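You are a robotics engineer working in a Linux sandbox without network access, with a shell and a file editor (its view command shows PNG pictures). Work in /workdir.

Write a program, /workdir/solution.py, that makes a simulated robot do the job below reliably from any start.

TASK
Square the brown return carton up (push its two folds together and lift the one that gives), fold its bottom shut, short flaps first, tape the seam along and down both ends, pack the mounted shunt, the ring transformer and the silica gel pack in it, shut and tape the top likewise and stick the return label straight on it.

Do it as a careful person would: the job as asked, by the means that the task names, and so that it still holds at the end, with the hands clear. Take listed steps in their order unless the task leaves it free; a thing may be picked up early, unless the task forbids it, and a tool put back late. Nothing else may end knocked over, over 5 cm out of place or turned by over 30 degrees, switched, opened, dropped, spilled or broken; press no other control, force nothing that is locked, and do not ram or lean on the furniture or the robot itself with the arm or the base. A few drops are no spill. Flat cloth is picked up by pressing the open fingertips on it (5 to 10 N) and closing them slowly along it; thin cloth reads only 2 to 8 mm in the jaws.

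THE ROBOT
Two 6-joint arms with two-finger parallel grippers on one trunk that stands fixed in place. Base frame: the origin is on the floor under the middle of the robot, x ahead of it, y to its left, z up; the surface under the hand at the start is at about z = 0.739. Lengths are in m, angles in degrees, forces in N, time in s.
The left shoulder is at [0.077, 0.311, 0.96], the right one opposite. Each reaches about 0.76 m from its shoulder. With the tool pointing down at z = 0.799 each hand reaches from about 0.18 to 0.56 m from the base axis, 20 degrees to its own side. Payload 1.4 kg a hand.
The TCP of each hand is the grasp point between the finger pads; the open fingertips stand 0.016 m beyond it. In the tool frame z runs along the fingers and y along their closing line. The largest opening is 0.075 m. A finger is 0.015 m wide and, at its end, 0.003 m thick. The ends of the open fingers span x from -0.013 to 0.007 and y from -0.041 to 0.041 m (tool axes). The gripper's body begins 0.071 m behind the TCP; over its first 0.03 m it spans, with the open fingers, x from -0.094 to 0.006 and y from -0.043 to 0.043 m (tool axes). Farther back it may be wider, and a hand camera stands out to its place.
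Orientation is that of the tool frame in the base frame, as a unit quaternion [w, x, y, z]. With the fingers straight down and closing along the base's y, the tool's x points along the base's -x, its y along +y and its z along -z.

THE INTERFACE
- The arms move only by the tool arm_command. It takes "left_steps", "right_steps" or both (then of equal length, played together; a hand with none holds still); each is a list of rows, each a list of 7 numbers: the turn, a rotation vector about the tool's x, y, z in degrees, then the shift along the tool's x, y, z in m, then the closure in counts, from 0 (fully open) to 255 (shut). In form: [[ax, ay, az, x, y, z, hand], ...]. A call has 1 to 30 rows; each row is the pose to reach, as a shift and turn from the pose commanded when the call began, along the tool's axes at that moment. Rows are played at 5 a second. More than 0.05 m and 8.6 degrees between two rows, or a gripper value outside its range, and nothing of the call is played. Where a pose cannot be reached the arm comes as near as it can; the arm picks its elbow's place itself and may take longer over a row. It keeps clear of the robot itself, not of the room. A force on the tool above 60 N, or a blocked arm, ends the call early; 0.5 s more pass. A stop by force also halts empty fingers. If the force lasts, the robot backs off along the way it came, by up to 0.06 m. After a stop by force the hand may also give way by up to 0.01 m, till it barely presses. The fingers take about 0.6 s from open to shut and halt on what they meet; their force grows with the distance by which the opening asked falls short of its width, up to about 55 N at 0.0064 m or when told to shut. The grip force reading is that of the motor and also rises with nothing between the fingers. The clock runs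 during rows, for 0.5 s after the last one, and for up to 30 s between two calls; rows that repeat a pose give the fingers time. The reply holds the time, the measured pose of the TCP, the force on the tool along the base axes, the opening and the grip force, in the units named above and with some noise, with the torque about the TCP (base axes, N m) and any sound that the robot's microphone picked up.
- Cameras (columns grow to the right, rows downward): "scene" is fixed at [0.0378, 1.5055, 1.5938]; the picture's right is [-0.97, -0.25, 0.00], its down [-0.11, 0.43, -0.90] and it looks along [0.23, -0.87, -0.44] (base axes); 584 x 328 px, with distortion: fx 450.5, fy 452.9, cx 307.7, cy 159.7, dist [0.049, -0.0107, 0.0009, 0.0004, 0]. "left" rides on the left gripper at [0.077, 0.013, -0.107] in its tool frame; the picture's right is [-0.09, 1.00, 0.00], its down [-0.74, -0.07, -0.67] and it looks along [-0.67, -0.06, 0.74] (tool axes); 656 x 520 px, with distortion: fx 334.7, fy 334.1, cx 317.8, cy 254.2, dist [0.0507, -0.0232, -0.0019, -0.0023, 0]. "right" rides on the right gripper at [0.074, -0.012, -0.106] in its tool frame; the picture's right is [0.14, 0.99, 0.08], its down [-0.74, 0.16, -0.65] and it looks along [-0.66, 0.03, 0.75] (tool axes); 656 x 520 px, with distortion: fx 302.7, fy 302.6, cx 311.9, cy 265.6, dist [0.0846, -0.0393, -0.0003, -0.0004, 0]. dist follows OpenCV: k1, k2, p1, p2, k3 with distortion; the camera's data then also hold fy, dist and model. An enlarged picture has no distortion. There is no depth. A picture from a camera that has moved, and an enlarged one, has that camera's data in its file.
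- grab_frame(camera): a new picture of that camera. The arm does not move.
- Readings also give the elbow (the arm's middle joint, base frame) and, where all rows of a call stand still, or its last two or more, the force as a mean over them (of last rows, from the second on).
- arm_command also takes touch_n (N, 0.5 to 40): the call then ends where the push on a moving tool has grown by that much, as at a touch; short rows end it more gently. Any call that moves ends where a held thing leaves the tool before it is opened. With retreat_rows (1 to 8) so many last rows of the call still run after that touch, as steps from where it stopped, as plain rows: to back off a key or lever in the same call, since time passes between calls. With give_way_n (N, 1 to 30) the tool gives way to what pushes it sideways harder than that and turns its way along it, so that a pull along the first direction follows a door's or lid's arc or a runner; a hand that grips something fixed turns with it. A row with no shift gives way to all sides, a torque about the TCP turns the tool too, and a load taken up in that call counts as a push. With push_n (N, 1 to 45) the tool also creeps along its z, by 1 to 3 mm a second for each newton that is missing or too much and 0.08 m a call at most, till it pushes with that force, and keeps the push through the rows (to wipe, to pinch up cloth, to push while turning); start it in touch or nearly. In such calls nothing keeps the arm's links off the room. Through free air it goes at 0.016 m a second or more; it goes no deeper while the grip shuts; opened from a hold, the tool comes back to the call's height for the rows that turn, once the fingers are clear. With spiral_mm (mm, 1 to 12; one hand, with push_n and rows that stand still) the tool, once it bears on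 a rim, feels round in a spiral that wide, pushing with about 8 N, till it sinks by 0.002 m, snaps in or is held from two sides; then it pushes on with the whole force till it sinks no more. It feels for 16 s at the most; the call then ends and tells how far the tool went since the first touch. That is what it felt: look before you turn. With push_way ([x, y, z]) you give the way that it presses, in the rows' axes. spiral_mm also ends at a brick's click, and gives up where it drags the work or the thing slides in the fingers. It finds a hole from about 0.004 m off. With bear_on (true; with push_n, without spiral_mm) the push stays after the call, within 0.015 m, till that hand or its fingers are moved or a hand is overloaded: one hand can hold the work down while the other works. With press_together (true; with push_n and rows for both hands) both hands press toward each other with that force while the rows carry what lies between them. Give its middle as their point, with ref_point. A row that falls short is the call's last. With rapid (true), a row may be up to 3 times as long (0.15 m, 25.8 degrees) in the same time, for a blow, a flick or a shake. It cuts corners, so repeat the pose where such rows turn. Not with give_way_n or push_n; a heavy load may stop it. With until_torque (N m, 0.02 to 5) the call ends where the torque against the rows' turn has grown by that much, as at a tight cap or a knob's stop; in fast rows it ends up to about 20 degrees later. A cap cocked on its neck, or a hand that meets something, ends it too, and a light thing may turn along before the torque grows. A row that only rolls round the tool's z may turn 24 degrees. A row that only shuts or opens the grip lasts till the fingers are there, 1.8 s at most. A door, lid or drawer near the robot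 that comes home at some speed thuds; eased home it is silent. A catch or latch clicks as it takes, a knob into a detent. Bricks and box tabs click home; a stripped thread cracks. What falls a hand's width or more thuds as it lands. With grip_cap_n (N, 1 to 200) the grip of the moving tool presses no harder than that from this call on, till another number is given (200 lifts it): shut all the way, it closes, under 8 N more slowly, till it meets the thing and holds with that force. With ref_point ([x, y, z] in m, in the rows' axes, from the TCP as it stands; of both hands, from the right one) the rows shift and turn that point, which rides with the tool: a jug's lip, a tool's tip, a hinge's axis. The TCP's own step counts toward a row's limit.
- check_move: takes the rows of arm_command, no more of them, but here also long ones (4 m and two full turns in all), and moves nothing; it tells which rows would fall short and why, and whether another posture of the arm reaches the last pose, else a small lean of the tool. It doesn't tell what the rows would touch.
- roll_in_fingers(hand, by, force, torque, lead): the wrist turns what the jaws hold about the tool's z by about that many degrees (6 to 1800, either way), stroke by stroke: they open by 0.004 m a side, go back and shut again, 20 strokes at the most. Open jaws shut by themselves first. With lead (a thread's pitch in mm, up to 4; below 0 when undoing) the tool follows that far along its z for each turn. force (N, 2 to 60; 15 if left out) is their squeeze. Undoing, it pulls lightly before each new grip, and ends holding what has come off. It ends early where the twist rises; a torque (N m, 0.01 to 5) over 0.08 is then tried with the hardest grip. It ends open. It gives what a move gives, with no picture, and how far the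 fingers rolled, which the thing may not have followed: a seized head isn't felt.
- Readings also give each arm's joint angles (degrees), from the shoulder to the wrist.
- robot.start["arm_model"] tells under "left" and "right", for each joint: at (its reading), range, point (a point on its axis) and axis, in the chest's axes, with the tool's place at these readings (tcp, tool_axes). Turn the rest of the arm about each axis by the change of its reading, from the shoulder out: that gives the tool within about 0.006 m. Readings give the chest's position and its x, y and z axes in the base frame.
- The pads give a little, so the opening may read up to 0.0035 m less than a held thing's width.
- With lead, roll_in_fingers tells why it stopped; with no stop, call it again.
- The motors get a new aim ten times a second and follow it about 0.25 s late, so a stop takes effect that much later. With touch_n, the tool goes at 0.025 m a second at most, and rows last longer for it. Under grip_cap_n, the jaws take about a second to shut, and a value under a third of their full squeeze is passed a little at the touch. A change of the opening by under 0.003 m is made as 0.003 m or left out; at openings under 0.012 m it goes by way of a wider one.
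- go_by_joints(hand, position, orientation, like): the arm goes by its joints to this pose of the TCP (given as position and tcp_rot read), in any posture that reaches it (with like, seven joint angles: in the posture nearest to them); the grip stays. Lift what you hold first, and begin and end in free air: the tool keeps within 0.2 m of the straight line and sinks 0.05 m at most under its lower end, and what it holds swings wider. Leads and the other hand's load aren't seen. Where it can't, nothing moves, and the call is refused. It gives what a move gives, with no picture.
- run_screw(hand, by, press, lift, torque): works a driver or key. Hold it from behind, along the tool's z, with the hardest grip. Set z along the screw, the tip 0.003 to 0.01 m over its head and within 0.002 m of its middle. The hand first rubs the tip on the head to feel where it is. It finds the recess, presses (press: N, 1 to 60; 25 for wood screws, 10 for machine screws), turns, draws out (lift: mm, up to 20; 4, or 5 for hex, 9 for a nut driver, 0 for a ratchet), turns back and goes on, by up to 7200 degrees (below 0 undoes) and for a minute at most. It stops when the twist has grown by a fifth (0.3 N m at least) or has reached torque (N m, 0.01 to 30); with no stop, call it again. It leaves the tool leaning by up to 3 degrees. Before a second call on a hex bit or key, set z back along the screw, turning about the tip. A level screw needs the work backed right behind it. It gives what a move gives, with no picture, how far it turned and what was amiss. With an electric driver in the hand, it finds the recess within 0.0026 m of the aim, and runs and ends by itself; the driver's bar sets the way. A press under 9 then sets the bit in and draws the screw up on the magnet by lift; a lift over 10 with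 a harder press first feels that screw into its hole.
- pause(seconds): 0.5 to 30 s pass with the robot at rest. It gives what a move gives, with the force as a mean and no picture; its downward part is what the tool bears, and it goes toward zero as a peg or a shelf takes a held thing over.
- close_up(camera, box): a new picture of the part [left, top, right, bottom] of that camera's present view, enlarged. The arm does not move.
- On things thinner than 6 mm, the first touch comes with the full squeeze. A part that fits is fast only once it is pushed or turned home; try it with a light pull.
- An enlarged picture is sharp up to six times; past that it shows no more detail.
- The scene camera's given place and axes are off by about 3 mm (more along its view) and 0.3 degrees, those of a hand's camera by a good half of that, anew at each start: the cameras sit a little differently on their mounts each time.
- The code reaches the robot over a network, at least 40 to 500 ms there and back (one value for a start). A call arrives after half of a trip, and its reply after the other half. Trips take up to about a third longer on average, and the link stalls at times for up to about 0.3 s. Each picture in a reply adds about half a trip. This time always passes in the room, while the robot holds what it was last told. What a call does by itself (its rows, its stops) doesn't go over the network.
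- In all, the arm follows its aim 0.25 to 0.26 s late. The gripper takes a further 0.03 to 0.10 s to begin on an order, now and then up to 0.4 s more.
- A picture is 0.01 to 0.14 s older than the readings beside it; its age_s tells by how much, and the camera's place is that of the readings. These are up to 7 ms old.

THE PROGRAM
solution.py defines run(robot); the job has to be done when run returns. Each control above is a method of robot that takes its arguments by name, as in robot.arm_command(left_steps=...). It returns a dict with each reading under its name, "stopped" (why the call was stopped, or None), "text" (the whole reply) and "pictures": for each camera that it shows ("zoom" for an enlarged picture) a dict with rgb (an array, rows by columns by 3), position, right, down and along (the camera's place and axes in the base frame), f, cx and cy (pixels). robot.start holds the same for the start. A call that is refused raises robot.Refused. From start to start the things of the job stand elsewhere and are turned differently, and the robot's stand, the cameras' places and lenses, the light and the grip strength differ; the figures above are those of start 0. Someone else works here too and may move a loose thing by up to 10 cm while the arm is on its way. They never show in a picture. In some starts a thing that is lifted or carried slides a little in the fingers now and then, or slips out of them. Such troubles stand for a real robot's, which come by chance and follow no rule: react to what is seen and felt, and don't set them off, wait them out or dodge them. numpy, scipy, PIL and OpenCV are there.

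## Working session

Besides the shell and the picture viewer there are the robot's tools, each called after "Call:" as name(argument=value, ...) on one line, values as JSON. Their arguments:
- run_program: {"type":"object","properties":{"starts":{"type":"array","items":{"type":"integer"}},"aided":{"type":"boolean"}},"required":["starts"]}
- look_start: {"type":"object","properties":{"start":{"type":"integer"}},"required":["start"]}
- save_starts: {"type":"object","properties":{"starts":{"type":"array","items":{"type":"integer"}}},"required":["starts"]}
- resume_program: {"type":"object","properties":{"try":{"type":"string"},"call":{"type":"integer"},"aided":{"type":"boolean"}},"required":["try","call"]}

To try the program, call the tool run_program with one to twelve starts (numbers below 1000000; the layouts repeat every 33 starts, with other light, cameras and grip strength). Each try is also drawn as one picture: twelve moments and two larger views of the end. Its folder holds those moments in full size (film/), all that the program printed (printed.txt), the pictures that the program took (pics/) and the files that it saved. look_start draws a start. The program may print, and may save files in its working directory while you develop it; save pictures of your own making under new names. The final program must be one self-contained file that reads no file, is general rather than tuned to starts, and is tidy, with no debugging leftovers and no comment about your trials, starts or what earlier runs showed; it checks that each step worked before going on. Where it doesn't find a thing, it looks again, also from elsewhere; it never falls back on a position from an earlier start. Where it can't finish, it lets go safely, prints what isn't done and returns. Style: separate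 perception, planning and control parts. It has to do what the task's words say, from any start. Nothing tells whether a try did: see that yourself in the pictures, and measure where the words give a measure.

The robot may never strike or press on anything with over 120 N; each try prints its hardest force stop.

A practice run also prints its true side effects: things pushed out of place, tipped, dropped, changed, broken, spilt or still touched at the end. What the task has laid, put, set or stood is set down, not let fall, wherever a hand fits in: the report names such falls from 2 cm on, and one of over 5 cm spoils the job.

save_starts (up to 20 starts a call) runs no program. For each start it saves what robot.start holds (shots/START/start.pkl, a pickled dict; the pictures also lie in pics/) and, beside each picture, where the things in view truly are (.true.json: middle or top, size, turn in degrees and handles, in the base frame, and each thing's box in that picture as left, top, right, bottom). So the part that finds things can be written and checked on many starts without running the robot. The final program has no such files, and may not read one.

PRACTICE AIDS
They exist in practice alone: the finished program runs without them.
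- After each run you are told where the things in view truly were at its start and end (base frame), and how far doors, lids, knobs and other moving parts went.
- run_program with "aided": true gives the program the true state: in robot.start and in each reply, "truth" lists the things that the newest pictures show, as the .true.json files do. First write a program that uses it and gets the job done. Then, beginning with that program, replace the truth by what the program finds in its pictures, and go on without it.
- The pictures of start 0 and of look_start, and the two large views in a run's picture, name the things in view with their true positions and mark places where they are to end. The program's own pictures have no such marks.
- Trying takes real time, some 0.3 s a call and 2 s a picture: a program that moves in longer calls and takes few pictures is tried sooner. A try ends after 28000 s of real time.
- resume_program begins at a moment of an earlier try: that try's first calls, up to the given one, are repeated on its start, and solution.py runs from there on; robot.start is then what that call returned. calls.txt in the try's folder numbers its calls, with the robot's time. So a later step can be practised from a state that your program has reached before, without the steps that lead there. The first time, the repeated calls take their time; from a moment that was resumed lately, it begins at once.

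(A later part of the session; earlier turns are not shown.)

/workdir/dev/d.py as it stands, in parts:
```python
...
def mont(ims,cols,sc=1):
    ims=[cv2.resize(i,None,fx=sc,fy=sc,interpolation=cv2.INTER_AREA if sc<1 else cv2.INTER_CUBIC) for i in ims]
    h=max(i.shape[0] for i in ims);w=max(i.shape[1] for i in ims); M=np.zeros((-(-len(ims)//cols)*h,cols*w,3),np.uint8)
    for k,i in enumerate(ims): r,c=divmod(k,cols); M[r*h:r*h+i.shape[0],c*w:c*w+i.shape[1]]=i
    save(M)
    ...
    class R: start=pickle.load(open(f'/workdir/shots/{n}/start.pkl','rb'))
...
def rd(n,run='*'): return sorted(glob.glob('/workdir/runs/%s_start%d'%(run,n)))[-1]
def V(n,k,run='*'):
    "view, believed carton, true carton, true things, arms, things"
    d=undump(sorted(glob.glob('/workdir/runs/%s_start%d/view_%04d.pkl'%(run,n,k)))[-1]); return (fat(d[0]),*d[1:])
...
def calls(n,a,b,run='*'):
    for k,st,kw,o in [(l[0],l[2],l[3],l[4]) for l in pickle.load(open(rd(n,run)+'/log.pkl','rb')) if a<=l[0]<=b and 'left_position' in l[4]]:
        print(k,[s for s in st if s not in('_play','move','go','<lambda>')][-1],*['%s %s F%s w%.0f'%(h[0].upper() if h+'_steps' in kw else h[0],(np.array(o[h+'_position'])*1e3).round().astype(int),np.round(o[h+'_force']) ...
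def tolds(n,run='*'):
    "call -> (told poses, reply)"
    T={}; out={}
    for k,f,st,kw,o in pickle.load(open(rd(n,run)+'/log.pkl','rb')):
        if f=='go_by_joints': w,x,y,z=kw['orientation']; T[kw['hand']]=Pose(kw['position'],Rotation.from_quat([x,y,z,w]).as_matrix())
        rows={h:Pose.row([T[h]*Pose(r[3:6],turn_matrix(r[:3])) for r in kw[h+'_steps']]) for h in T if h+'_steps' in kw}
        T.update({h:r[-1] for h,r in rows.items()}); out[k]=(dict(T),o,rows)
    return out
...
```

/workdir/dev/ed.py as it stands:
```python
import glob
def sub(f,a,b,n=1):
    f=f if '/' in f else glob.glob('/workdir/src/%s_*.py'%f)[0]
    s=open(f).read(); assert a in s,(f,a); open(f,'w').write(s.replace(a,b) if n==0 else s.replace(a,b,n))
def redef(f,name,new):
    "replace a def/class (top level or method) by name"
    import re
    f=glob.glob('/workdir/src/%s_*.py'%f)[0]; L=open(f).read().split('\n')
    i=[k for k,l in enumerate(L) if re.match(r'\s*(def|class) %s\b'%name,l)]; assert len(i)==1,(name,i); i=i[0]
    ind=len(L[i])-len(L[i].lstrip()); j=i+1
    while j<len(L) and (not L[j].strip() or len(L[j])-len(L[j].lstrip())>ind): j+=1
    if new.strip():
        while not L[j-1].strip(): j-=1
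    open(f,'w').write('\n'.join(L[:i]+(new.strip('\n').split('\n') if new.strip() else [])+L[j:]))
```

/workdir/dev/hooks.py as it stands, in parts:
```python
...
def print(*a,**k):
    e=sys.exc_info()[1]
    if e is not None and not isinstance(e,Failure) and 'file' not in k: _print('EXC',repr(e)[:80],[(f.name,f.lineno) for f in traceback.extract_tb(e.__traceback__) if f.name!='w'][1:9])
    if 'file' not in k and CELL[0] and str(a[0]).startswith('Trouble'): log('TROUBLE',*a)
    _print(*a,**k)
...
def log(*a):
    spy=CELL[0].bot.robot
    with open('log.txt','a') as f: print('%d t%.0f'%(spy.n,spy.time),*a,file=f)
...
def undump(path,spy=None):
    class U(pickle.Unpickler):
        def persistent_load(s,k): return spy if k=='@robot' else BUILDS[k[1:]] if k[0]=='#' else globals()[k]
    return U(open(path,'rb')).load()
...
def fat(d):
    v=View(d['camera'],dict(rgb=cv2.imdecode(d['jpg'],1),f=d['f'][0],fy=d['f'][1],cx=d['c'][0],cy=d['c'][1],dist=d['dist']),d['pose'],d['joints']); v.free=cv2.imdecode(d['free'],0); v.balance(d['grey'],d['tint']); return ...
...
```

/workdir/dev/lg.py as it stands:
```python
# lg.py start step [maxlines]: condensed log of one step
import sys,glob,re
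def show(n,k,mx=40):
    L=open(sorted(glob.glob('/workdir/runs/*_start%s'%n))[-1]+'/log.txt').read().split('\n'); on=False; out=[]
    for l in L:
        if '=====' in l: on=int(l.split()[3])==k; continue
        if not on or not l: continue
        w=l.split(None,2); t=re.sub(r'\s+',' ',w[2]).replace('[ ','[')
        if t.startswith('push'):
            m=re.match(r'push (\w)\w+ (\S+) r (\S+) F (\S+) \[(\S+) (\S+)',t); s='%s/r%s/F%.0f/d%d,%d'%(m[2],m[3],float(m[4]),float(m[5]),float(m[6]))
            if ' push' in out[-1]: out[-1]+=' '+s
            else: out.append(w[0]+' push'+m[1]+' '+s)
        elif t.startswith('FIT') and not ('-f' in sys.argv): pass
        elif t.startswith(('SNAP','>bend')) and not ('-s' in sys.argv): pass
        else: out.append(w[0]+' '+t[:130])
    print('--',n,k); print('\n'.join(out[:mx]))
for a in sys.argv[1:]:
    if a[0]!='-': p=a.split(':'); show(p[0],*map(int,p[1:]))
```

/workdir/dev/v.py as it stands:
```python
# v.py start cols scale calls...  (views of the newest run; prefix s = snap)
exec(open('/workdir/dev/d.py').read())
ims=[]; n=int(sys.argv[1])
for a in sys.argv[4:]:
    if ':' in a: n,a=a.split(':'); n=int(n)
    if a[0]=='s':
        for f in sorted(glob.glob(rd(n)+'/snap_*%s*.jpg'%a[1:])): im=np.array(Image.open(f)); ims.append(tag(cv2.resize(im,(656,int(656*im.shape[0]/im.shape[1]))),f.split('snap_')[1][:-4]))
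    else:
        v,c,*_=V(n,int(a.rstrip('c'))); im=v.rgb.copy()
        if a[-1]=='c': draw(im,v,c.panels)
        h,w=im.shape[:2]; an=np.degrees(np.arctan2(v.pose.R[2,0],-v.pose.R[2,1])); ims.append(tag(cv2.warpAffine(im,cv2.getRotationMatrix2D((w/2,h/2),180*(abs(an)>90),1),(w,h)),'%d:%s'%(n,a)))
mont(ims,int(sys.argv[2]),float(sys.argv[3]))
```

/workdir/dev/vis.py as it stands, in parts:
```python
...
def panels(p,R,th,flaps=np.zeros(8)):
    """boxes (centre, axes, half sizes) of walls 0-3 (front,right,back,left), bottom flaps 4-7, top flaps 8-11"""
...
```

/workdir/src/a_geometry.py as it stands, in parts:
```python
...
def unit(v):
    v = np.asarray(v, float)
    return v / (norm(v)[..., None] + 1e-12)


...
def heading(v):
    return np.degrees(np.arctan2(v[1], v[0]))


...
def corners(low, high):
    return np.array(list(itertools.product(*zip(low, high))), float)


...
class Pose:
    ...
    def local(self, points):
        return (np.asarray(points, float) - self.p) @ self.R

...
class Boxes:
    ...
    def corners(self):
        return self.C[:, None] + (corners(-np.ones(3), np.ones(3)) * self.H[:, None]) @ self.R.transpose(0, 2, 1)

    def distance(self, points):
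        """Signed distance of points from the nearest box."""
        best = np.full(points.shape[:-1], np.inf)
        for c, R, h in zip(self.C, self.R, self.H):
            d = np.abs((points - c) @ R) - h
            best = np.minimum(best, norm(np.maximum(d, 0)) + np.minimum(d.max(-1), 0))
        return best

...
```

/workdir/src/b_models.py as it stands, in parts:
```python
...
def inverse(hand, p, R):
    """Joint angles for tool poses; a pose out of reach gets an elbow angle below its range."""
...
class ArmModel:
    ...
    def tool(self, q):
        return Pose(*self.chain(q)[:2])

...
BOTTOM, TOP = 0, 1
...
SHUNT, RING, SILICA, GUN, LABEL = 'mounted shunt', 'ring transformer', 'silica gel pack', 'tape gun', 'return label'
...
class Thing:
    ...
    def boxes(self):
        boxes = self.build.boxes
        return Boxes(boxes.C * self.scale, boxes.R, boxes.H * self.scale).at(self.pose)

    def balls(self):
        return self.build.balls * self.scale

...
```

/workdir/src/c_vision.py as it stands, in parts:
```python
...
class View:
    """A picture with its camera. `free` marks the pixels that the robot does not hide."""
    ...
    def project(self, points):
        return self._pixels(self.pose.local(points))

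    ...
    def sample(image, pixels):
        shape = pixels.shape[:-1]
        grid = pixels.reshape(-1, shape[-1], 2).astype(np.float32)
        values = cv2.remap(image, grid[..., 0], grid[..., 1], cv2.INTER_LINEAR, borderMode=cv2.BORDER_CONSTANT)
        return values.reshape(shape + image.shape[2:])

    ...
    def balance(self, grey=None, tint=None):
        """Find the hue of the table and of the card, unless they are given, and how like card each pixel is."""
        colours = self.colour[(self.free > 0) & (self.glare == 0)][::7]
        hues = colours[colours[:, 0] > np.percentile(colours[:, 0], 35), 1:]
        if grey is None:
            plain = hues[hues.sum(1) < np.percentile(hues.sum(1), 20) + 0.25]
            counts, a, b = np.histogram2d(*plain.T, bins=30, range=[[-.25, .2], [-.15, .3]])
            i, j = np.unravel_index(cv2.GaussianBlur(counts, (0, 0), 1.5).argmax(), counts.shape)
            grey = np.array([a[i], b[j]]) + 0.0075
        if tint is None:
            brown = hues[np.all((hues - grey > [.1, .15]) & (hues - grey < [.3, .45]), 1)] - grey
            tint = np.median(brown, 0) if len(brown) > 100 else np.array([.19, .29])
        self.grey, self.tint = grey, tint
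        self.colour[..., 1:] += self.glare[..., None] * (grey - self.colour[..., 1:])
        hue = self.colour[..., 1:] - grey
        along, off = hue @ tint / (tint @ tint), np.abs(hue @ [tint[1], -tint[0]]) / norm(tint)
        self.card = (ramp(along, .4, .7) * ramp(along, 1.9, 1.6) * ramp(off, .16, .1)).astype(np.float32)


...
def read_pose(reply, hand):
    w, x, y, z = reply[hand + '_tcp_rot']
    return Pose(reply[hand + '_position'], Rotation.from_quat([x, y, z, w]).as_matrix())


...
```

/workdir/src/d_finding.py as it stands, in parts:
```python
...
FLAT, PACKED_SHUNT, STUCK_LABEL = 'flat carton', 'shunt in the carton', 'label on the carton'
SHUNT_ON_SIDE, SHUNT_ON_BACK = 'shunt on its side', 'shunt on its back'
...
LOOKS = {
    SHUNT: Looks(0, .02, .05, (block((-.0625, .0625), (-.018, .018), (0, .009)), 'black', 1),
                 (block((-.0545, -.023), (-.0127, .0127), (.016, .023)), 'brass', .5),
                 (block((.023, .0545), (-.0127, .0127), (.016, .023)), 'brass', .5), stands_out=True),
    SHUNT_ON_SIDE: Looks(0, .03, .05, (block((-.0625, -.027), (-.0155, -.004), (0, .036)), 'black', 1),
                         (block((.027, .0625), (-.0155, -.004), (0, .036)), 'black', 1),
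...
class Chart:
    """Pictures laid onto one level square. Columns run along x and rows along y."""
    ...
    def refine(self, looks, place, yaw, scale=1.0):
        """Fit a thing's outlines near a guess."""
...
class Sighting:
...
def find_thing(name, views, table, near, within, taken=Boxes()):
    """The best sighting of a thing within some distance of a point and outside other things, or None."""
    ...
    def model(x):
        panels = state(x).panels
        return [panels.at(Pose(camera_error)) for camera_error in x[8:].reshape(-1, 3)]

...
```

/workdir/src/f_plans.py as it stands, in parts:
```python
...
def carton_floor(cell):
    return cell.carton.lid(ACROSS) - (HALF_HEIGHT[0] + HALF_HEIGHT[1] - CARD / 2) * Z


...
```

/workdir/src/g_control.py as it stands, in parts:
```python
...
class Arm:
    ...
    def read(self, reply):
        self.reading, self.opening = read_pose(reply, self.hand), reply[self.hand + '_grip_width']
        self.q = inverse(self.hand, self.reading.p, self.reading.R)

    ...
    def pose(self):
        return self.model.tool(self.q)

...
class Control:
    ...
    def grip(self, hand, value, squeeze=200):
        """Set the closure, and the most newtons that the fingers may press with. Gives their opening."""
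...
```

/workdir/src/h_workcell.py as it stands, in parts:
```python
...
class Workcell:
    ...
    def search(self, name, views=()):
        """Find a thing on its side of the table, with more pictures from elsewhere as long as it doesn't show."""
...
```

```bash
cd /workdir && cat > /tmp/t.py <<'E'
exec(open('/workdir/dev/d.py').read())
import re
n=0;t0=time.time()
for d in sorted(glob.glob('runs/07[68]_*')+glob.glob('runs/08[24]_*')):
    L=open(d+'/log.txt').read()
    m=re.search(r'^(\d+) \S+ ===== 6',L,re.M)
    e=re.search(r'^(\d+) \S+ ===== 7',L,re.M)
    if not m or not e: continue
    sd=[int(x) for x in re.findall(r'^(\d+) \S+ >set_down mounted',L,re.M) if int(x)<int(e[1])]
    for f in sorted(glob.glob(d+'/view_*.pkl')):
        k=int(f[-8:-4])
        if not int(m[1])-25<k<sd[-1]: continue
        v,c,*_=undump(f)
        if c.upper_end!=TOP: continue
        v=fat(v)
        if v.camera!='left': continue
        class C: carton=c; table=c.panels.corners()[...,2].min()
        floor=carton_floor(C); n+=1
        for face in (PACKED_SHUNT,SHUNT_ON_BACK):
            s=find_thing(face,[v],floor.p[2],floor.p,.1)
            if s: print(f[5:],face,'%.2f %.2f'%(s.match,s.visible),(floor.local(s.pose.p)*1e3).round(),'steep %.2f'%unit(v.pose.p-floor.p)[2])
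    if time.time()-t0>480: break
print(n)
E
timeout 570 python3 /tmp/t.py;  python3 dev/v.py 285 4 0.55 50 52 61 63
```

```text
076_start136/view_0405.pkl shunt on its back 0.80 1.00 [96. 60.  0.] steep 0.79
076_start136/view_0411.pkl shunt on its back 0.68 1.00 [109. -34.   0.] steep 0.93
076_start136/view_0438.pkl shunt on its back 0.86 1.00 [ 53. -83.   0.] steep 0.96
076_start138/view_0434.pkl shunt on its back 0.67 1.00 [ 5. 77.  0.] steep 0.85
076_start138/view_0461.pkl shunt on its back 0.62 1.00 [  2. -83.   0.] steep 0.97
076_start147/view_0463.pkl shunt on its back 0.93 0.51 [-85.  73.   0.] steep 0.38
076_start154/view_0452.pkl shunt on its back 0.67 1.00 [-41.  90.   0.] steep 0.97
076_start155/view_0847.pkl shunt on its back 0.81 0.99 [ 71. -84.   0.] steep 0.82
076_start155/view_0860.pkl shunt on its back 0.95 1.00 [ 65. -87.   0.] steep 0.96
076_start157/view_0412.pkl shunt on its back 0.93 0.99 [ 62. -87.   0.] steep 0.97
076_start159/view_0477.pkl shunt on its back 0.70 1.00 [79. 58.  0.] steep 0.82
076_start159/view_0483.pkl shunt on its back 0.76 0.71 [111. -28.   0.] steep 0.95
076_start159/view_0492.pkl shunt on its back 0.65 1.00 [-3. 75.  0.] steep 0.86
076_start159/view_0517.pkl shunt on its back 0.82 1.00 [  5. -80.   0.] steep 0.97
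076_start161/view_0565.pkl shunt on its back 0.93 0.99 [ 41. -87.   0.] steep 0.97
076_start162/view_0526.pkl shunt in the carton 0.66 0.50 [-96.  38.   0.] steep 0.84
076_start162/view_0526.pkl shunt on its back 0.74 1.00 [80. 53.  0.] steep 0.84
076_start162/view_0555.pkl shunt on its back 0.88 1.00 [ 46. -95.   0.] steep 0.97
076_start163/view_0467.pkl shunt on its back 0.62 0.78 [ 60. -85.   0.] steep 0.97
076_start164/view_0451.pkl shunt on its back 0.79 1.00 [87. 59.  0.] steep 0.79
076_start164/view_0483.pkl shunt on its back 0.92 0.98 [ 66. -86.   0.] steep 0.97
076_start90/view_0478.pkl shunt on its back 0.96 1.00 [ 58. -87.   0.] steep 0.98
078_start136/view_0455.pkl shunt on its back 0.77 1.00 [ 65. -87.   0.] steep 0.97
078_start165/view_0531.pkl shunt on its back 0.72 1.00 [59. 52.  0.] steep 0.85
078_start165/view_0579.pkl shunt on its back 0.71 1.00 [100.  44.   0.] steep 0.88
078_start165/view_0584.pkl shunt on its back 0.61 1.00 [-61.  73.   0.] steep 0.96
078_start165/view_0599.pkl shunt on its back 0.86 1.00 [ 15. -78.   0.] steep 0.97
078_start166/view_0450.pkl shunt on its back 0.74 1.00 [ 43. -82.   0.] steep 0.96
078_start167/view_0442.pkl shunt on its back 0.86 1.00 [ 53. -85.   0.] steep 0.97
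078_start168/view_0468.pkl shunt on its back 0.72 1.00 [-41.  83.   0.] steep 0.84
078_start168/view_0474.pkl shunt on its back 0.63 1.00 [ 13. -75.   0.] steep 0.94
078_start168/view_0483.pkl shunt on its back 0.63 1.00 [ 61. -19.   0.] steep 0.86
078_start168/view_0498.pkl shunt on its back 0.94 1.00 [ 78. -81.   0.] steep 0.97
078_start170/view_0468.pkl shunt on its back 0.69 1.00 [-68.  90.   0.] steep 0.97
078_start173/view_0442.pkl shunt on its back 0.62 1.00 [-3.  8.  0.] steep 0.84
078_start173/view_0471.pkl shunt on its back 0.95 1.00 [ 59. -84.   0.] steep 0.97
078_start174/view_0444.pkl shunt on its back 0.77 1.00 [-99.  26.   0.] steep 0.77
078_start174/view_0455.pkl shunt on its back 0.73 1.00 [ 71. -74.   0.] steep 0.97
078_start176/view_0435.pkl shunt on its back 0.81 1.00 [85. 61.  0.] steep 0.79
078_start176/view_0464.pkl shunt on its back 0.97 1.00 [ 66. -84.   0.] steep 0.97
078_start191/view_0467.pkl shunt on its back 0.88 1.00 [ 68. -91.   0.] steep 0.97
078_start193/view_0482.pkl shunt on its back 0.83 0.97 [-56. -85.   0.] steep 0.96
082_start218/view_0443.pkl shunt on its back 0.67 1.00 [-53.  84.   0.] steep 0.83
082_start218/view_0479.pkl shunt on its back 0.72 1.00 [-61.  72.   0.] steep 0.84
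082_start218/view_0489.pkl shunt on its back 0.68 0.97 [-43. -91.   0.] steep 1.00
082_start218/view_0502.pkl shunt on its back 0.88 1.00 [ 47. -82.   0.] steep 0.97
082_start235/view_0400.pkl shunt on its back 0.61 1.00 [77. 64.  0.] steep 0.79
082_start235/view_0431.pkl shunt on its back 0.70 1.00 [ 61. -88.   0.] steep 0.97
082_start237/view_0440.pkl shunt on its back 0.61 1.00 [ -1. 111.   0.] steep 0.74Traceback (most recent call last):
  File "/tmp/t.py", line 12, in <module>
    if not int(m[1])-25<k<sd[-1]: continue
                          ~~^^^^
IndexError: list index out of range
```

View /workdir/dev/m.png

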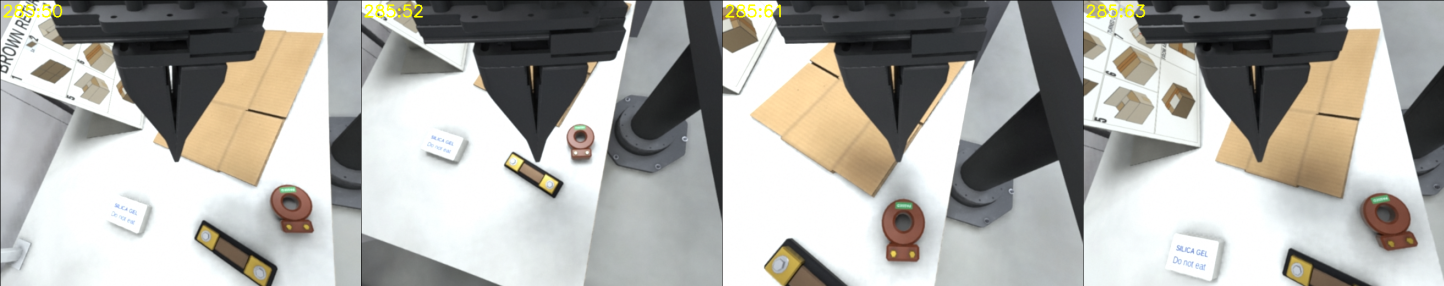

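```bash
cd /workdir && cat > /tmp/t.py <<'E'
exec(open('/workdir/dev/d.py').read())
ims=[]
for k in (50,52,63,65):
    try: v,c,tc,tt,*_=V(285,k)
    except IndexError: continue
    r=undump(rd(285)+'/view_%04d.pkl'%k)[0]
    near=np.array([.70,.297,.746])
    out=[]
    for mode in (0,1):
        v=View(r['camera'],dict(rgb=cv2.imdecode(r['jpg'],1),f=r['f'][0],fy=r['f'][1],cx=r['c'][0],cy=r['c'][1],dist=r['dist']),r['pose'],r['joints']); v.free=cv2.imdecode(r['free'],0)
        if mode: v.glare*=0
        v.balance(r['grey'],r['tint'])
        looks=LOOKS[SILICA]; ch=Chart([v],near+looks.top*Z,.1,.001); s=ch.refine(looks,near,164.); out.append('%.2f'%s.match)
        ims.append(np.dstack([np.uint8(np.clip(ch.kinds[0]['blue']*115,0,255))]*3))
    ims.append(v.sample(v.rgb,v.project(ch.points)))
    print(k,out,v.grey)
mont(ims,6,1.1)
E
python3 /tmp/t.py
```

```text
50 ['0.52', '0.84'] [-0.032  0.007]
52 ['0.54', '0.94'] [-0.032  0.007]
63 ['0.76', '1.00'] [-0.032  0.007]
```

View /workdir/dev/m.png

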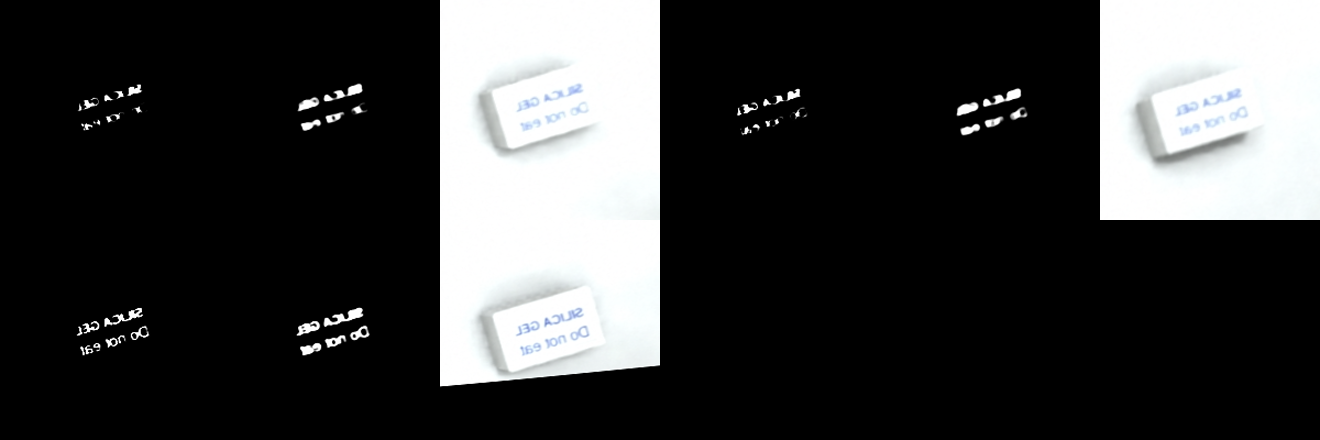

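```bash
cd /workdir && python3 - <<'E'
exec(open('dev/ed.py').read())
sub('c',"""        self.colour[..., 1:] += self.glare[..., None] * (grey - self.colour[..., 1:])
""","""        bleached = np.clip(grey - self.colour[..., 1:], np.minimum(grey, 0), np.maximum(grey, 0))
        self.colour[..., 1:] += self.glare[..., None] * bleached
""")
E
python3 /tmp/t.py; cat dev/tf2.py; (timeout 500 python3 dev/tf2.py t SILICA,LABEL 'runs/08[245]_*' 2 | tail -25) 
```

```text
50 ['0.78', '0.84'] [-0.032  0.007]
52 ['0.85', '0.94'] [-0.032  0.007]
63 ['0.99', '1.00'] [-0.032  0.007]
# tf2.py mode names runglob [every]: true finds (mode t) or false finds with the thing hidden (mode f) on saved views
exec(open('/workdir/dev/d.py').read())
from multiprocessing import Pool
mode,names,pat=sys.argv[1],[eval(x) for x in sys.argv[2].split(',')],sys.argv[3]; every=int(sys.argv[4]) if len(sys.argv)>4 else 1
NEW=hasattr(Workcell,'past_carton')
def job(d):
    try: cell=undump(d+'/1.ckpt')[0]
    except Exception: return []
    out=[]; L=open(d+'/log.txt').read()
    hues={}
    for f in sorted(glob.glob(d+'/view_*.pkl')):
        if int(f[-8:-4])>int(re.findall(r'(\d+) t\d+ FLAT ERR',L)[0]) and len(hues)<2:
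            D=undump(f)[0]
            if D['camera'] not in hues: D['grey']=D['tint']=None; v=fat(D); hues[v.camera]=dict(grey=v.grey,tint=v.tint)
    for name in names:
        ks=sorted({int(m) for m in re.findall(r'(?:FIND|GLANCE) %s \[(\d+)\]'%(name if mode=='t' else '(?:%s)'%'|'.join(n for n in BUILDS if BUILDS[n].hand==BUILDS[name].hand)),L)})
        for k in ks[::every]:
            v,c,tc,T,arms,things=undump(d+'/view_%04d.pkl'%k); v=fat({**v,**hues[v['camera']]}); t=T[name]
            cell.carton,cell.things=c,things
            if tc is not None and norm(tc.middle-c.middle)>.03: continue
            taken=cell.room(name,'table')
            if NEW: v.hide(c.panels.corners().reshape(-1,3)); taken=taken+cell.off_table()
            if mode=='t':
                if t is None or c.panels.distance(t.p[None])[0]<.02 or norm((t.p-c.middle)[:2])<.1: continue
                p=np.array([*t.p[:2],cell.table+LOOKS[name].level])
                if 'GLANCE %s [%d]'%(name,k) in L:
                    if norm((things[name].pose.p-p)[:2])>.015: continue
                    s=confirm_thing(things[name],v); kind='g'
                else: s=find_thing(os.environ.get('LOOK',name),[v],cell.table,p+[.03,.02,0],.14,taken); kind='f'
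                vis=v.sees(p+LOOKS[name].top*Z+.6*LOOKS[name].radius*np.linspace(-1,1,9)[:,None]*t.R[:,0]).mean()
                out.append((name,d[-12:],k,kind,vis,s and s.match,s and norm((s.pose.p-p)[:2])))
            else:
                for q in (t,things.get(name) and things[name].pose):
                    if q is not None: v.hide(Pose([*q.p[:2],cell.table+LOOKS[name].level],q.R)(BUILDS[name].boxes.corners().reshape(-1,3)*1.2),6)
                s=find_thing(os.environ.get('LOOK',name),[v],cell.table,cell.desk([.25,.33*SIDE[BUILDS[name].hand],0]),.36,taken)
                out.append((name,d[-12:],k,s and (round(s.match,2),round(s.visible,2),s.pose.p[:2].round(2))))
    return out
R=sum(Pool(2).map(job,sorted(sum((glob.glob('/workdir/runs/'+p) for p in pat.split(',')),[]))),[])
for name in names:
    r=[x for x in R if x[0]==name]
    if mode=='t':
        ok=[x for x in r if x[5] and x[6]<.015]; m=np.array([x[5] for x in ok]); e=np.array([x[6] for x in ok])*1e3
        print(name,len(r),'ok',len(ok),'match pct',np.percentile(m,[1,5,25,50]).round(2),'err',np.percentile(e,[50,95]).round(1))
        print('  missed',[(x[1][:3]+x[1][-3:],x[2],x[3],round(x[4],1)) for x in r if not x[5] and x[4]>.5]); print('  wrong',[(x[1][:3]+x[1][-3:],x[2],round(x[4],1),round(x[5],2),round(x[6],3)) for x in r if x[5] and x[6]>=.015])
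    else: print(name,len(r),'false',sum(x[3] is not None for x in r),[(x[1][:3]+x[1][-3:],x[2],*x[3]) for x in r if x[3]][:14])Traceback (most recent call last):
  File "/workdir/dev/tf2.py", line 43, in <module>
    print(name,len(r),'ok',len(ok),'match pct',np.percentile(m,[1,5,25,50]).round(2),'err',np.percentile(e,[50,95]).round(1))
                                               ~~~~~~~~~~~~~^^^^^^^^^^^^^^^
    return _quantile_unchecked(
        a, q, axis, out, overwrite_input, method, keepdims, weights)
    return _ureduce(a,
                    func=_quantile_ureduce_func,
    ...<5 lines>...
                    overwrite_input=overwrite_input,
                    method=method)
    r = func(a, **kwargs)
    result = _quantile(arr,
                       quantiles=q,
    ...<2 lines>...
                       out=out,
                       weights=wgt)
    slices_having_nans = np.isnan(arr[-1, ...])
                                  ~~~^^^^^^^^^
IndexError: index -1 is out of bounds for axis 0 with size 0
```

```bash
cd /workdir; grep -n bleached src/c_*.py; export OMP_NUM_THREADS=1 OPENBLAS_NUM_THREADS=1; (timeout 270 python3 dev/tf2.py t SILICA,LABEL '08[245]_*,076_*' 1 | tail -25); (timeout 270 python3 dev/tf2.py f SILICA '08[245]_*,076_*' 3 | tail -25)
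```

```text
80:        bleached = np.clip(grey - self.colour[..., 1:], np.minimum(grey, 0), np.maximum(grey, 0))
81:        self.colour[..., 1:] += self.glare[..., None] * bleached
silica gel pack 192 false 0 []
```

```bash
cd /workdir && export OMP_NUM_THREADS=1 OPENBLAS_NUM_THREADS=1; (timeout 560 python3 dev/tf2.py t SILICA,LABEL '08[245]_*,076_*' 2 | tail -25)
```

```text
silica gel pack 79 ok 69 match pct [0.85 0.96 0.98 0.99] err [4.6 9.1]
  missed []
  wrong []
return label 161 ok 46 match pct [0.71 0.73 0.85 0.88] err [5. 8.]
  missed [('082237', 871, 'f', 0.6), ('082237', 879, 'f', 0.7), ('082237', 891, 'f', 0.9), ('082237', 905, 'f', 0.8), ('082237', 913, 'f', 0.9), ('082237', 925, 'f', 0.9), ('082237', 942, 'f', 0.7), ('082237', 961, 'f', 0.7), ('082237', 978, 'f', 0.7), ('082237', 988, 'f', 0.8), ('082237', 1000, 'f', 0.8), ('082237', 1017, 'f', 0.7), ('082237', 1039, 'f', 0.9), ('082237', 1053, 'f', 0.7), ('082237', 1074, 'f', 0.7)]
  wrong [('084265', 775, 0.2, 0.65, 0.038), ('084271', 905, 0.3, 0.7, 0.031)]
```

```bash
cd /workdir && python3 dev/lg.py 265:12:40 | cut -c1-130; python3 dev/lg.py 274:4:80 | grep -v " roll \|NOTE heard rip" | cut -c1-150;  python3 dev/lg.py 266:7:30 | cut -c1-130; python3 - <<'E'
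exec(open('/workdir/dev/d.py').read())
calls(269,859,864,'084')
E
```

```text
-- 265 12
758 FIND return label [758] None
762 FIND return label [762] None
766 FIND return label [766] None
771 FIND return label [771] None
773 FIND return label [773] None
773 FIND return label [773] None
775 FIND return label [775] [0.423 -0.441] -137 m 0.62 v 0.54 s 1.00 ERR [-28. 28.] -1.1
791 CARTON [0.456 -0.048 0.804] yaw -29 up 1 op 87 fl [90 90 90 90 90 90 90 90]
793 FIND return label [793] None
798 FIND return label [798] None
802 FIND return label [802] None
806 FIND return label [806] None
806 TROUBLE Trouble while trying to stick the label on: the label is not on the carton.
806 >let_go
811 CARTON [0.456 -0.047 0.804] yaw -29 up 1 op 87 fl [90 90 90 90 90 90 90 90]
813 FIND return label [813] None
816 FIND return label [816] None
821 FIND return label [821] None
826 FIND return label [826] None
828 FIND return label [828] [0.449 -0.471] -137 m 0.92 v 0.71 s 1.00 ERR [-2. -1.] -1.3
845 CARTON [0.454 -0.048 0.804] yaw -29 up 1 op 87 fl [90 90 90 90 90 90 90 90]
848 FIND return label [848] [0.445 -0.097] -30 m 0.94 v 1.00 s 1.00 ERR [5. -27.] 89.0
848 >press_label
848 PLAN press the label on [28. 41. inf] ['right']
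864 CARTON [0.455 -0.048 0.804] yaw -29 up 1 op 87 fl [90 90 90 90 90 90 90 90]
-- 274 4
327 >pick tape gun
330 GLANCE tape gun [330] [0.306 -0.288] -73 m 0.79 v 0.94 s 1.00 ERR [-0. -3.] 0.3
335 GRIP right 0.0217
336 STOP stopped in row 6 (right hand): the held thing left the tool; the commanded pose is now the measured one
336 FAIL go a move was stopped: stopped in row 6 (right hand): the held thing left the tool; the commanded pose is now the measured on
336 FAIL pick a move was stopped: stopped in row 6 (right hand): the held thing left the tool; the commanded pose is now the measured 
336 TROUBLE Trouble while trying to tape the bottom: a move was stopped: stopped in row 6 (right hand): the held thing left the tool; 
336 >let_go
346 CARTON [0.464 -0.039 0.873] yaw -31 up 0 op 88 fl [54 93 51 91 0 0 0 0]
348 FIND tape gun [348] [0.312 -0.286] -74 m 0.86 v 1.00 s 1.00 ERR [2. -5.] 1.2
348 >pick tape gun
351 GLANCE tape gun [351] [0.31 -0.284] -75 m 0.82 v 0.97 s 1.00 ERR [-1. -3.] 0.8
354 GRIP right 0.0217
356 >hold_shut
356 PLAN hold the flaps down [32. 43. inf] []
376 PAIR plan_steady [20. 38. 8.] [30. 19. inf]
382 >steady
398 NOTE heard snap
401 HELD cut tape gun [1. -1. 4.]
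403 PARK tape gun [0.332 -0.284] 153
403 >put tape gun
405 >set_down tape gun
413 CARTON [0.46 -0.04 0.873] yaw -30 up 0 op 88 fl [90 90 90 90 0 0 0 0]
413 TAPED 1.0
413 TAPED None
415 TAPED 1.0
415 TAPED None
417 TAPED 1.0
-- 266 7
476 >pick ring transformer
480 GLANCE ring transformer [480] [0.348 0.305] 76 m 0.83 v 1.00 s 1.04 ERR [-5. 5.] -1.3
485 FAIL pick the ring transformer is not in the hand
485 TROUBLE Trouble while trying to pack the ring transformer: the ring transformer is not in the hand.
485 >let_go
493 CARTON [0.429 0.031 0.796] yaw 55 up 1 op 89 fl [90 90 90 90 0 0 0 0]
496 FIND ring transformer [496] None
498 FIND ring transformer [498] None
500 FIND ring transformer [500] None
502 FIND ring transformer [502] [0.322 0.233] 78 m 0.83 v 1.00 s 1.00 ERR [-4. 5.] 1.5
502 >pick ring transformer
505 GLANCE ring transformer [505] [0.32 0.232] 75 m 0.83 v 1.00 s 1.05 ERR [-6. 4.] -1.9
507 GRIP left 0.0586
508 WEIGHT 1.5 left 4
508 PACK [65. 3.107 9.267] z [0.5 0.18 -0.847] tilt 12 beside 8 gaps [57. 21. 12. 12. 8. 1. 1.] m 33
511 >set_down ring transformer
519 CARTON [0.428 0.031 0.796] yaw 55 up 1 op 88 fl [90 90 90 90 0 0 0 0]
521 FIND ring transformer [521] None
523 FIND ring transformer [523] [0.395 -0.018] 107 m 0.79 v 0.96 s 1.03 ERR [2. 3.] 0.2
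859 grip l [ 462  161 1019] F[-6  0 -2] w0 R [ 506 -334  778] F[2 0 0] w22 
860 pick l [ 462  161 1019] F[-7 -2 -3] w0 R [ 502 -333  842] F[ 0  0 -6] w22 
861 follow l [ 462  162 1020] F[ 0 -1  0] w0 R [ 538 -289  855] F[0 1 2] w34 
862 pause l [ 462  162 1020] F[0 0 0] w0 r [ 524 -302  857] F[2 2 4] w26 
863 let_go l [ 462  162 1020] F[ 0  0 -1] w0 R [ 518 -309  860] F[-4  0  0] w24 
864 let_go l [ 462  162 1020] F[1 1 1] w0 R [ 523 -315  899] F[-6 -4 -6] w22 
```

```bash
cd /workdir && ls runs/084_start269/view_08[4-9]* | sed 's/.*view_//;s/.pkl//' | tr '\n' ' '; python3 dev/v.py 265 4 0.55 773c 775c 828c 269:847c 854c 874c 876c 879c
```

```text
0847 0849 0854 0874 0876 0879 
```

View /workdir/dev/m.png

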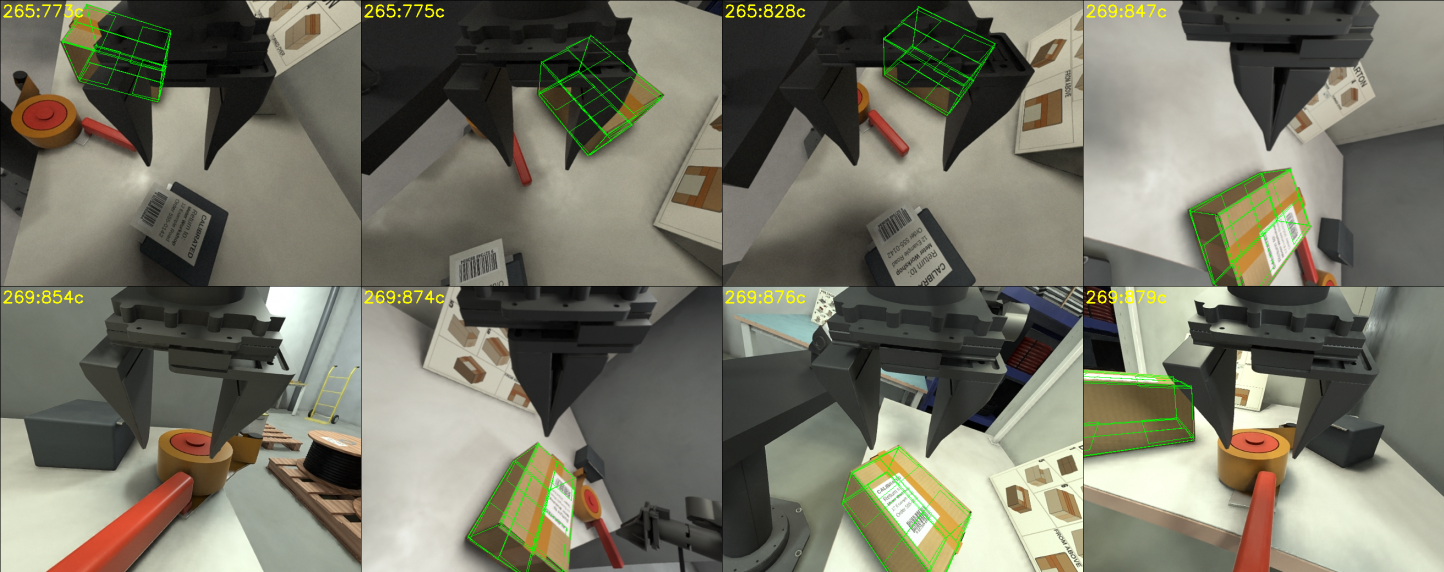

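```bash
cd /workdir && cat > /tmp/t.py <<'E'
exec(open('/workdir/dev/d.py').read())
cell=undump(rd(269,'084')+'/13.ckpt')[0]
v,c,tc,T,arms,things=V(269,854,'084')
print({k:(t.p.round(3),round(heading(t.R[:,0]))) for k,t in T.items() if t is not None}); print({k:(t.pose.p.round(3),round(heading(t.pose.R[:,0])),t.home.p.round(3),round(heading(t.home.R[:,0]))) for k,t in things.items()})
v2,c2,tc2,T2,arms2,things2=V(269,879,'084'); print(c.middle,c2.middle,tc and tc.middle,tc2 and tc2.middle)
TT=tolds(269,'084')
g=things[GUN]; model=cell.bot['right'].model
def real(p): return model.tool(inverse('right',p.p,p.R))
P0=real(read_pose(TT[859][1],'right')); grip=T[GUN].inverse()*P0
rows=TT[861][2]['right']; b=g.balls()
for i in range(len(rows.p)):
    P=real(rows[i]); G=P*grip.inverse(); pts=G(b[:,:3])
    print(i+1,(P.p*1e3).round(),round(heading(G.R[:,0])),'carton %.0f feeder %.0f fixed %.0f'%tuple(1e3*(B.distance(pts)-b[:,3]).min() for B in (c.panels,things[LABEL].boxes(),cell.fixed)),inverse('right',rows[i].p,rows[i].R).round())
P=real(read_pose(TT[861][1],'right'));G=P*grip.inverse(); pts=G(b[:,:3]); print((P.p*1e3).round(),round(heading(G.R[:,0])),'carton %.0f feeder %.0f fixed %.0f'%tuple(1e3*(B.distance(pts)-b[:,3]).min() for B in (c.panels,things[LABEL].boxes(),cell.fixed)),TT[861][1]['right_joint angles'])
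E
python3 /tmp/t.py; grep -n "class Space" -A75 src/e_*.py
```

```text
{'mounted shunt': (array([ 0.494, -0.002,  0.765]), -27), 'ring transformer': (array([ 0.532, -0.083,  0.768]), -85), 'silica gel pack': (array([ 0.464, -0.042,  0.762]), 151), 'tape gun': (array([ 0.489, -0.381,  0.772]), -121), 'return label': (array([ 0.475, -0.074,  0.858]), 60)}
{'tape gun': (array([ 0.484, -0.385,  0.772]), -121, array([ 0.7  , -0.253,  0.772]), -12), 'return label': (array([ 0.619, -0.458,  0.818]), -84, array([ 0.62 , -0.458,  0.818]), -84)}
[ 0.483 -0.043  0.8  ] [ 0.482 -0.041  0.8  ] [ 0.484 -0.041  0.8  ] [ 0.484 -0.041  0.8  ]
1 [ 533. -328.  867.] -116 carton 63 feeder 18 fixed 135 [  3.  41.  76.  52. 123.  85.]
2 [ 562. -320.  885.] -113 carton 71 feeder 28 fixed 129 [  4.  41.  73.  48. 123.  81.]
3 [ 589. -313.  905.] -109 carton 88 feeder 43 fixed 124 [  4.  41.  69.  44. 122.  78.]
4 [ 615. -304.  929.] -104 carton 111 feeder 50 fixed 120 [  5.  41.  66.  41. 121.  74.]
5 [ 638. -296.  954.] -100 carton 137 feeder 71 fixed 118 [  5.  41.  63.  37. 121.  71.]
6 [ 642. -292.  944.] -95 carton 122 feeder 68 fixed 114 [  5.  43.  61.  37. 118.  65.]
7 [ 645. -284.  934.] -89 carton 106 feeder 64 fixed 114 [  5.  45.  59.  36. 116.  58.]
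8 [ 648. -280.  923.] -83 carton 92 feeder 60 fixed 112 [  5.  47.  58.  36. 114.  52.]
9 [ 651. -273.  913.] -77 carton 78 feeder 55 fixed 116 [  6.  49.  56.  36. 112.  46.]
10 [ 654. -270.  903.] -71 carton 66 feeder 49 fixed 117 [  5.  52.  54.  36. 109.  39.]
11 [ 657. -264.  893.] -64 carton 54 feeder 44 fixed 125 [  6.  54.  52.  35. 107.  33.]
12 [ 660. -262.  883.] -58 carton 46 feeder 41 fixed 130 [  6.  56.  50.  35. 105.  27.]
13 [ 662. -256.  873.] -51 carton 38 feeder 45 fixed 141 [  6.  58.  49.  35. 102.  21.]
14 [ 664. -255.  868.] -48 carton 36 feeder 49 fixed 146 [  6.  59.  48.  35. 101.  17.]
15 [ 664. -255.  864.] -45 carton 35 feeder 50 fixed 149 [  6.  59.  47.  35. 100.  15.]
16 [ 664. -256.  862.] -45 carton 34 feeder 51 fixed 149 [  6.  60.  47.  35. 100.  14.]
17 [ 664. -256.  862.] -45 carton 34 feeder 51 fixed 149 [  6.  60.  47.  35. 100.  14.]
[ 526. -288.  856.] -66 carton 36 feeder -2 fixed 124 [5.9, 57.2, 0.0, 48.6, 69.7, 111.2, 32.2]
7:class Space:
8-    """What one arm, with what it holds, has to keep clear of."""
9-
10-    def __init__(self, model, tool_balls, obstacles, other_balls):
11-        self.model, self.tool_balls = model, tool_balls
12-        self.obstacles, self.other_balls = obstacles + ROBOT_BODY, other_balls
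13-
14-    def clearance(self, q):
15-        centres, radii = arm_balls(self.model, np.atleast_2d(q), self.tool_balls)
16-        gap = (self.obstacles.distance(centres) - radii).min(1)
17-        if self.other_balls is not None:
18-            others, other_radii = self.other_balls
19-            square = (centres ** 2).sum(2)[..., None] + (others ** 2).sum(1) - 2 * centres @ others.T
20-            gap = np.minimum(gap, (np.sqrt(np.maximum(square, 0)) - radii[:, None] - other_radii).min((1, 2)) - 0.01)
21-        return gap
22-
23-    def find_way(self, start, goal, margin):
24-        """Joint angles along a free way: straight if that is free, else by two growing trees."""
25-        ends = np.array([start, goal])
26-        end_gaps = np.minimum(self.clearance(ends) - 0.003, margin)
27-
28-        def free(a, b):
29-            q = np.linspace(a, b, int(np.abs(b - a).max() / 2.5) + 2)
30-            from_ends = np.abs(q[:, None] - ends).max(2)
31-            needed = np.minimum((end_gaps + 0.0012 * np.maximum(from_ends - 2, 0)).min(1), margin)
32-            return np.all(self.clearance(q) >= needed)
33-
34-        if free(start, goal):
35-            return [start, goal]
36-        rng = np.random.default_rng(0)
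37-        low = np.maximum(ends.min(0) - [30, 50, 50, 50, 40, 40], JOINT_LOW + [3, 3, 15, 3, 12, 3])
38-        high = np.minimum(ends.max(0) + [30, 20, 30, 50, 40, 40], JOINT_HIGH - [3, 3, 12, 3, 12, 3])
39-        trees = [[[start]], [[goal]]]
40-        for k in range(700):
41-            grown, other = trees[k % 2], trees[1 - k % 2]
42-            target = rng.uniform(low, high)
43-            branch = min(grown, key=lambda b: norm(b[-1] - target))
44-            node = branch[-1] + (target - branch[-1]) * min(1, rng.uniform(10, 60) / norm(target - branch[-1]))
45-            if not free(branch[-1], node):
46-                continue
47-            grown.append(branch + [node])
48-            meeting = min(other, key=lambda b: norm(b[-1] - node))
49-            if free(node, meeting[-1]):
50-                way = grown[-1] + meeting[::-1]
51-                return shorten(way if k % 2 == 0 else way[::-1], free, rng)
52-        if margin > 0.01:
53-            return self.find_way(start, goal, margin - 0.008)
54-        raise Failure('no free way for the %s arm' % self.model.hand)
55-
56-
57-def shorten(way, free, rng):
58-    for _ in range(30):
59-        if len(way) < 3:
60-            break
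61-        i, j = sorted(rng.choice(len(way) - 1, 2, replace=False))
62-        a, b = (way[k] + rng.choice([rng.uniform(), end]) * (way[k + 1] - way[k]) for k, end in ((i, 0), (j, 1)))
63-        if free(a, b):
64-            way = way[:i + 1] + [a, b] + way[j + 1:]
65-            way = [q for k, q in enumerate(way) if k == 0 or norm(q - way[k - 1]) > 1e-6]
66-    return way
67-
68-
69-def varied_postures(postures, start, count, spares):
70-    """Some of these postures that differ most, in a handy order, and a few more to spare."""
71-    chosen, tour = [np.argmin(norm(postures - start))], [start]
72-    while len(chosen) < count + spares:
73-        chosen.append(np.argmax(norm((postures[:, None] - postures[chosen]) * [2, 1.5, 1.5, 1, 1, .6]).min(1)))
74-    first = chosen[:count]
75-    while first:
76-        tour.append(postures[first.pop(np.argmin(norm(postures[first] - tour[-1])))])
77-    return tour[1:] + list(postures[chosen[count:]])
78-
79-
80-class Step:
81-    """A tool pose to reach, with the closure and the force that the tool is to exert there (None: as before)."""
82-
```

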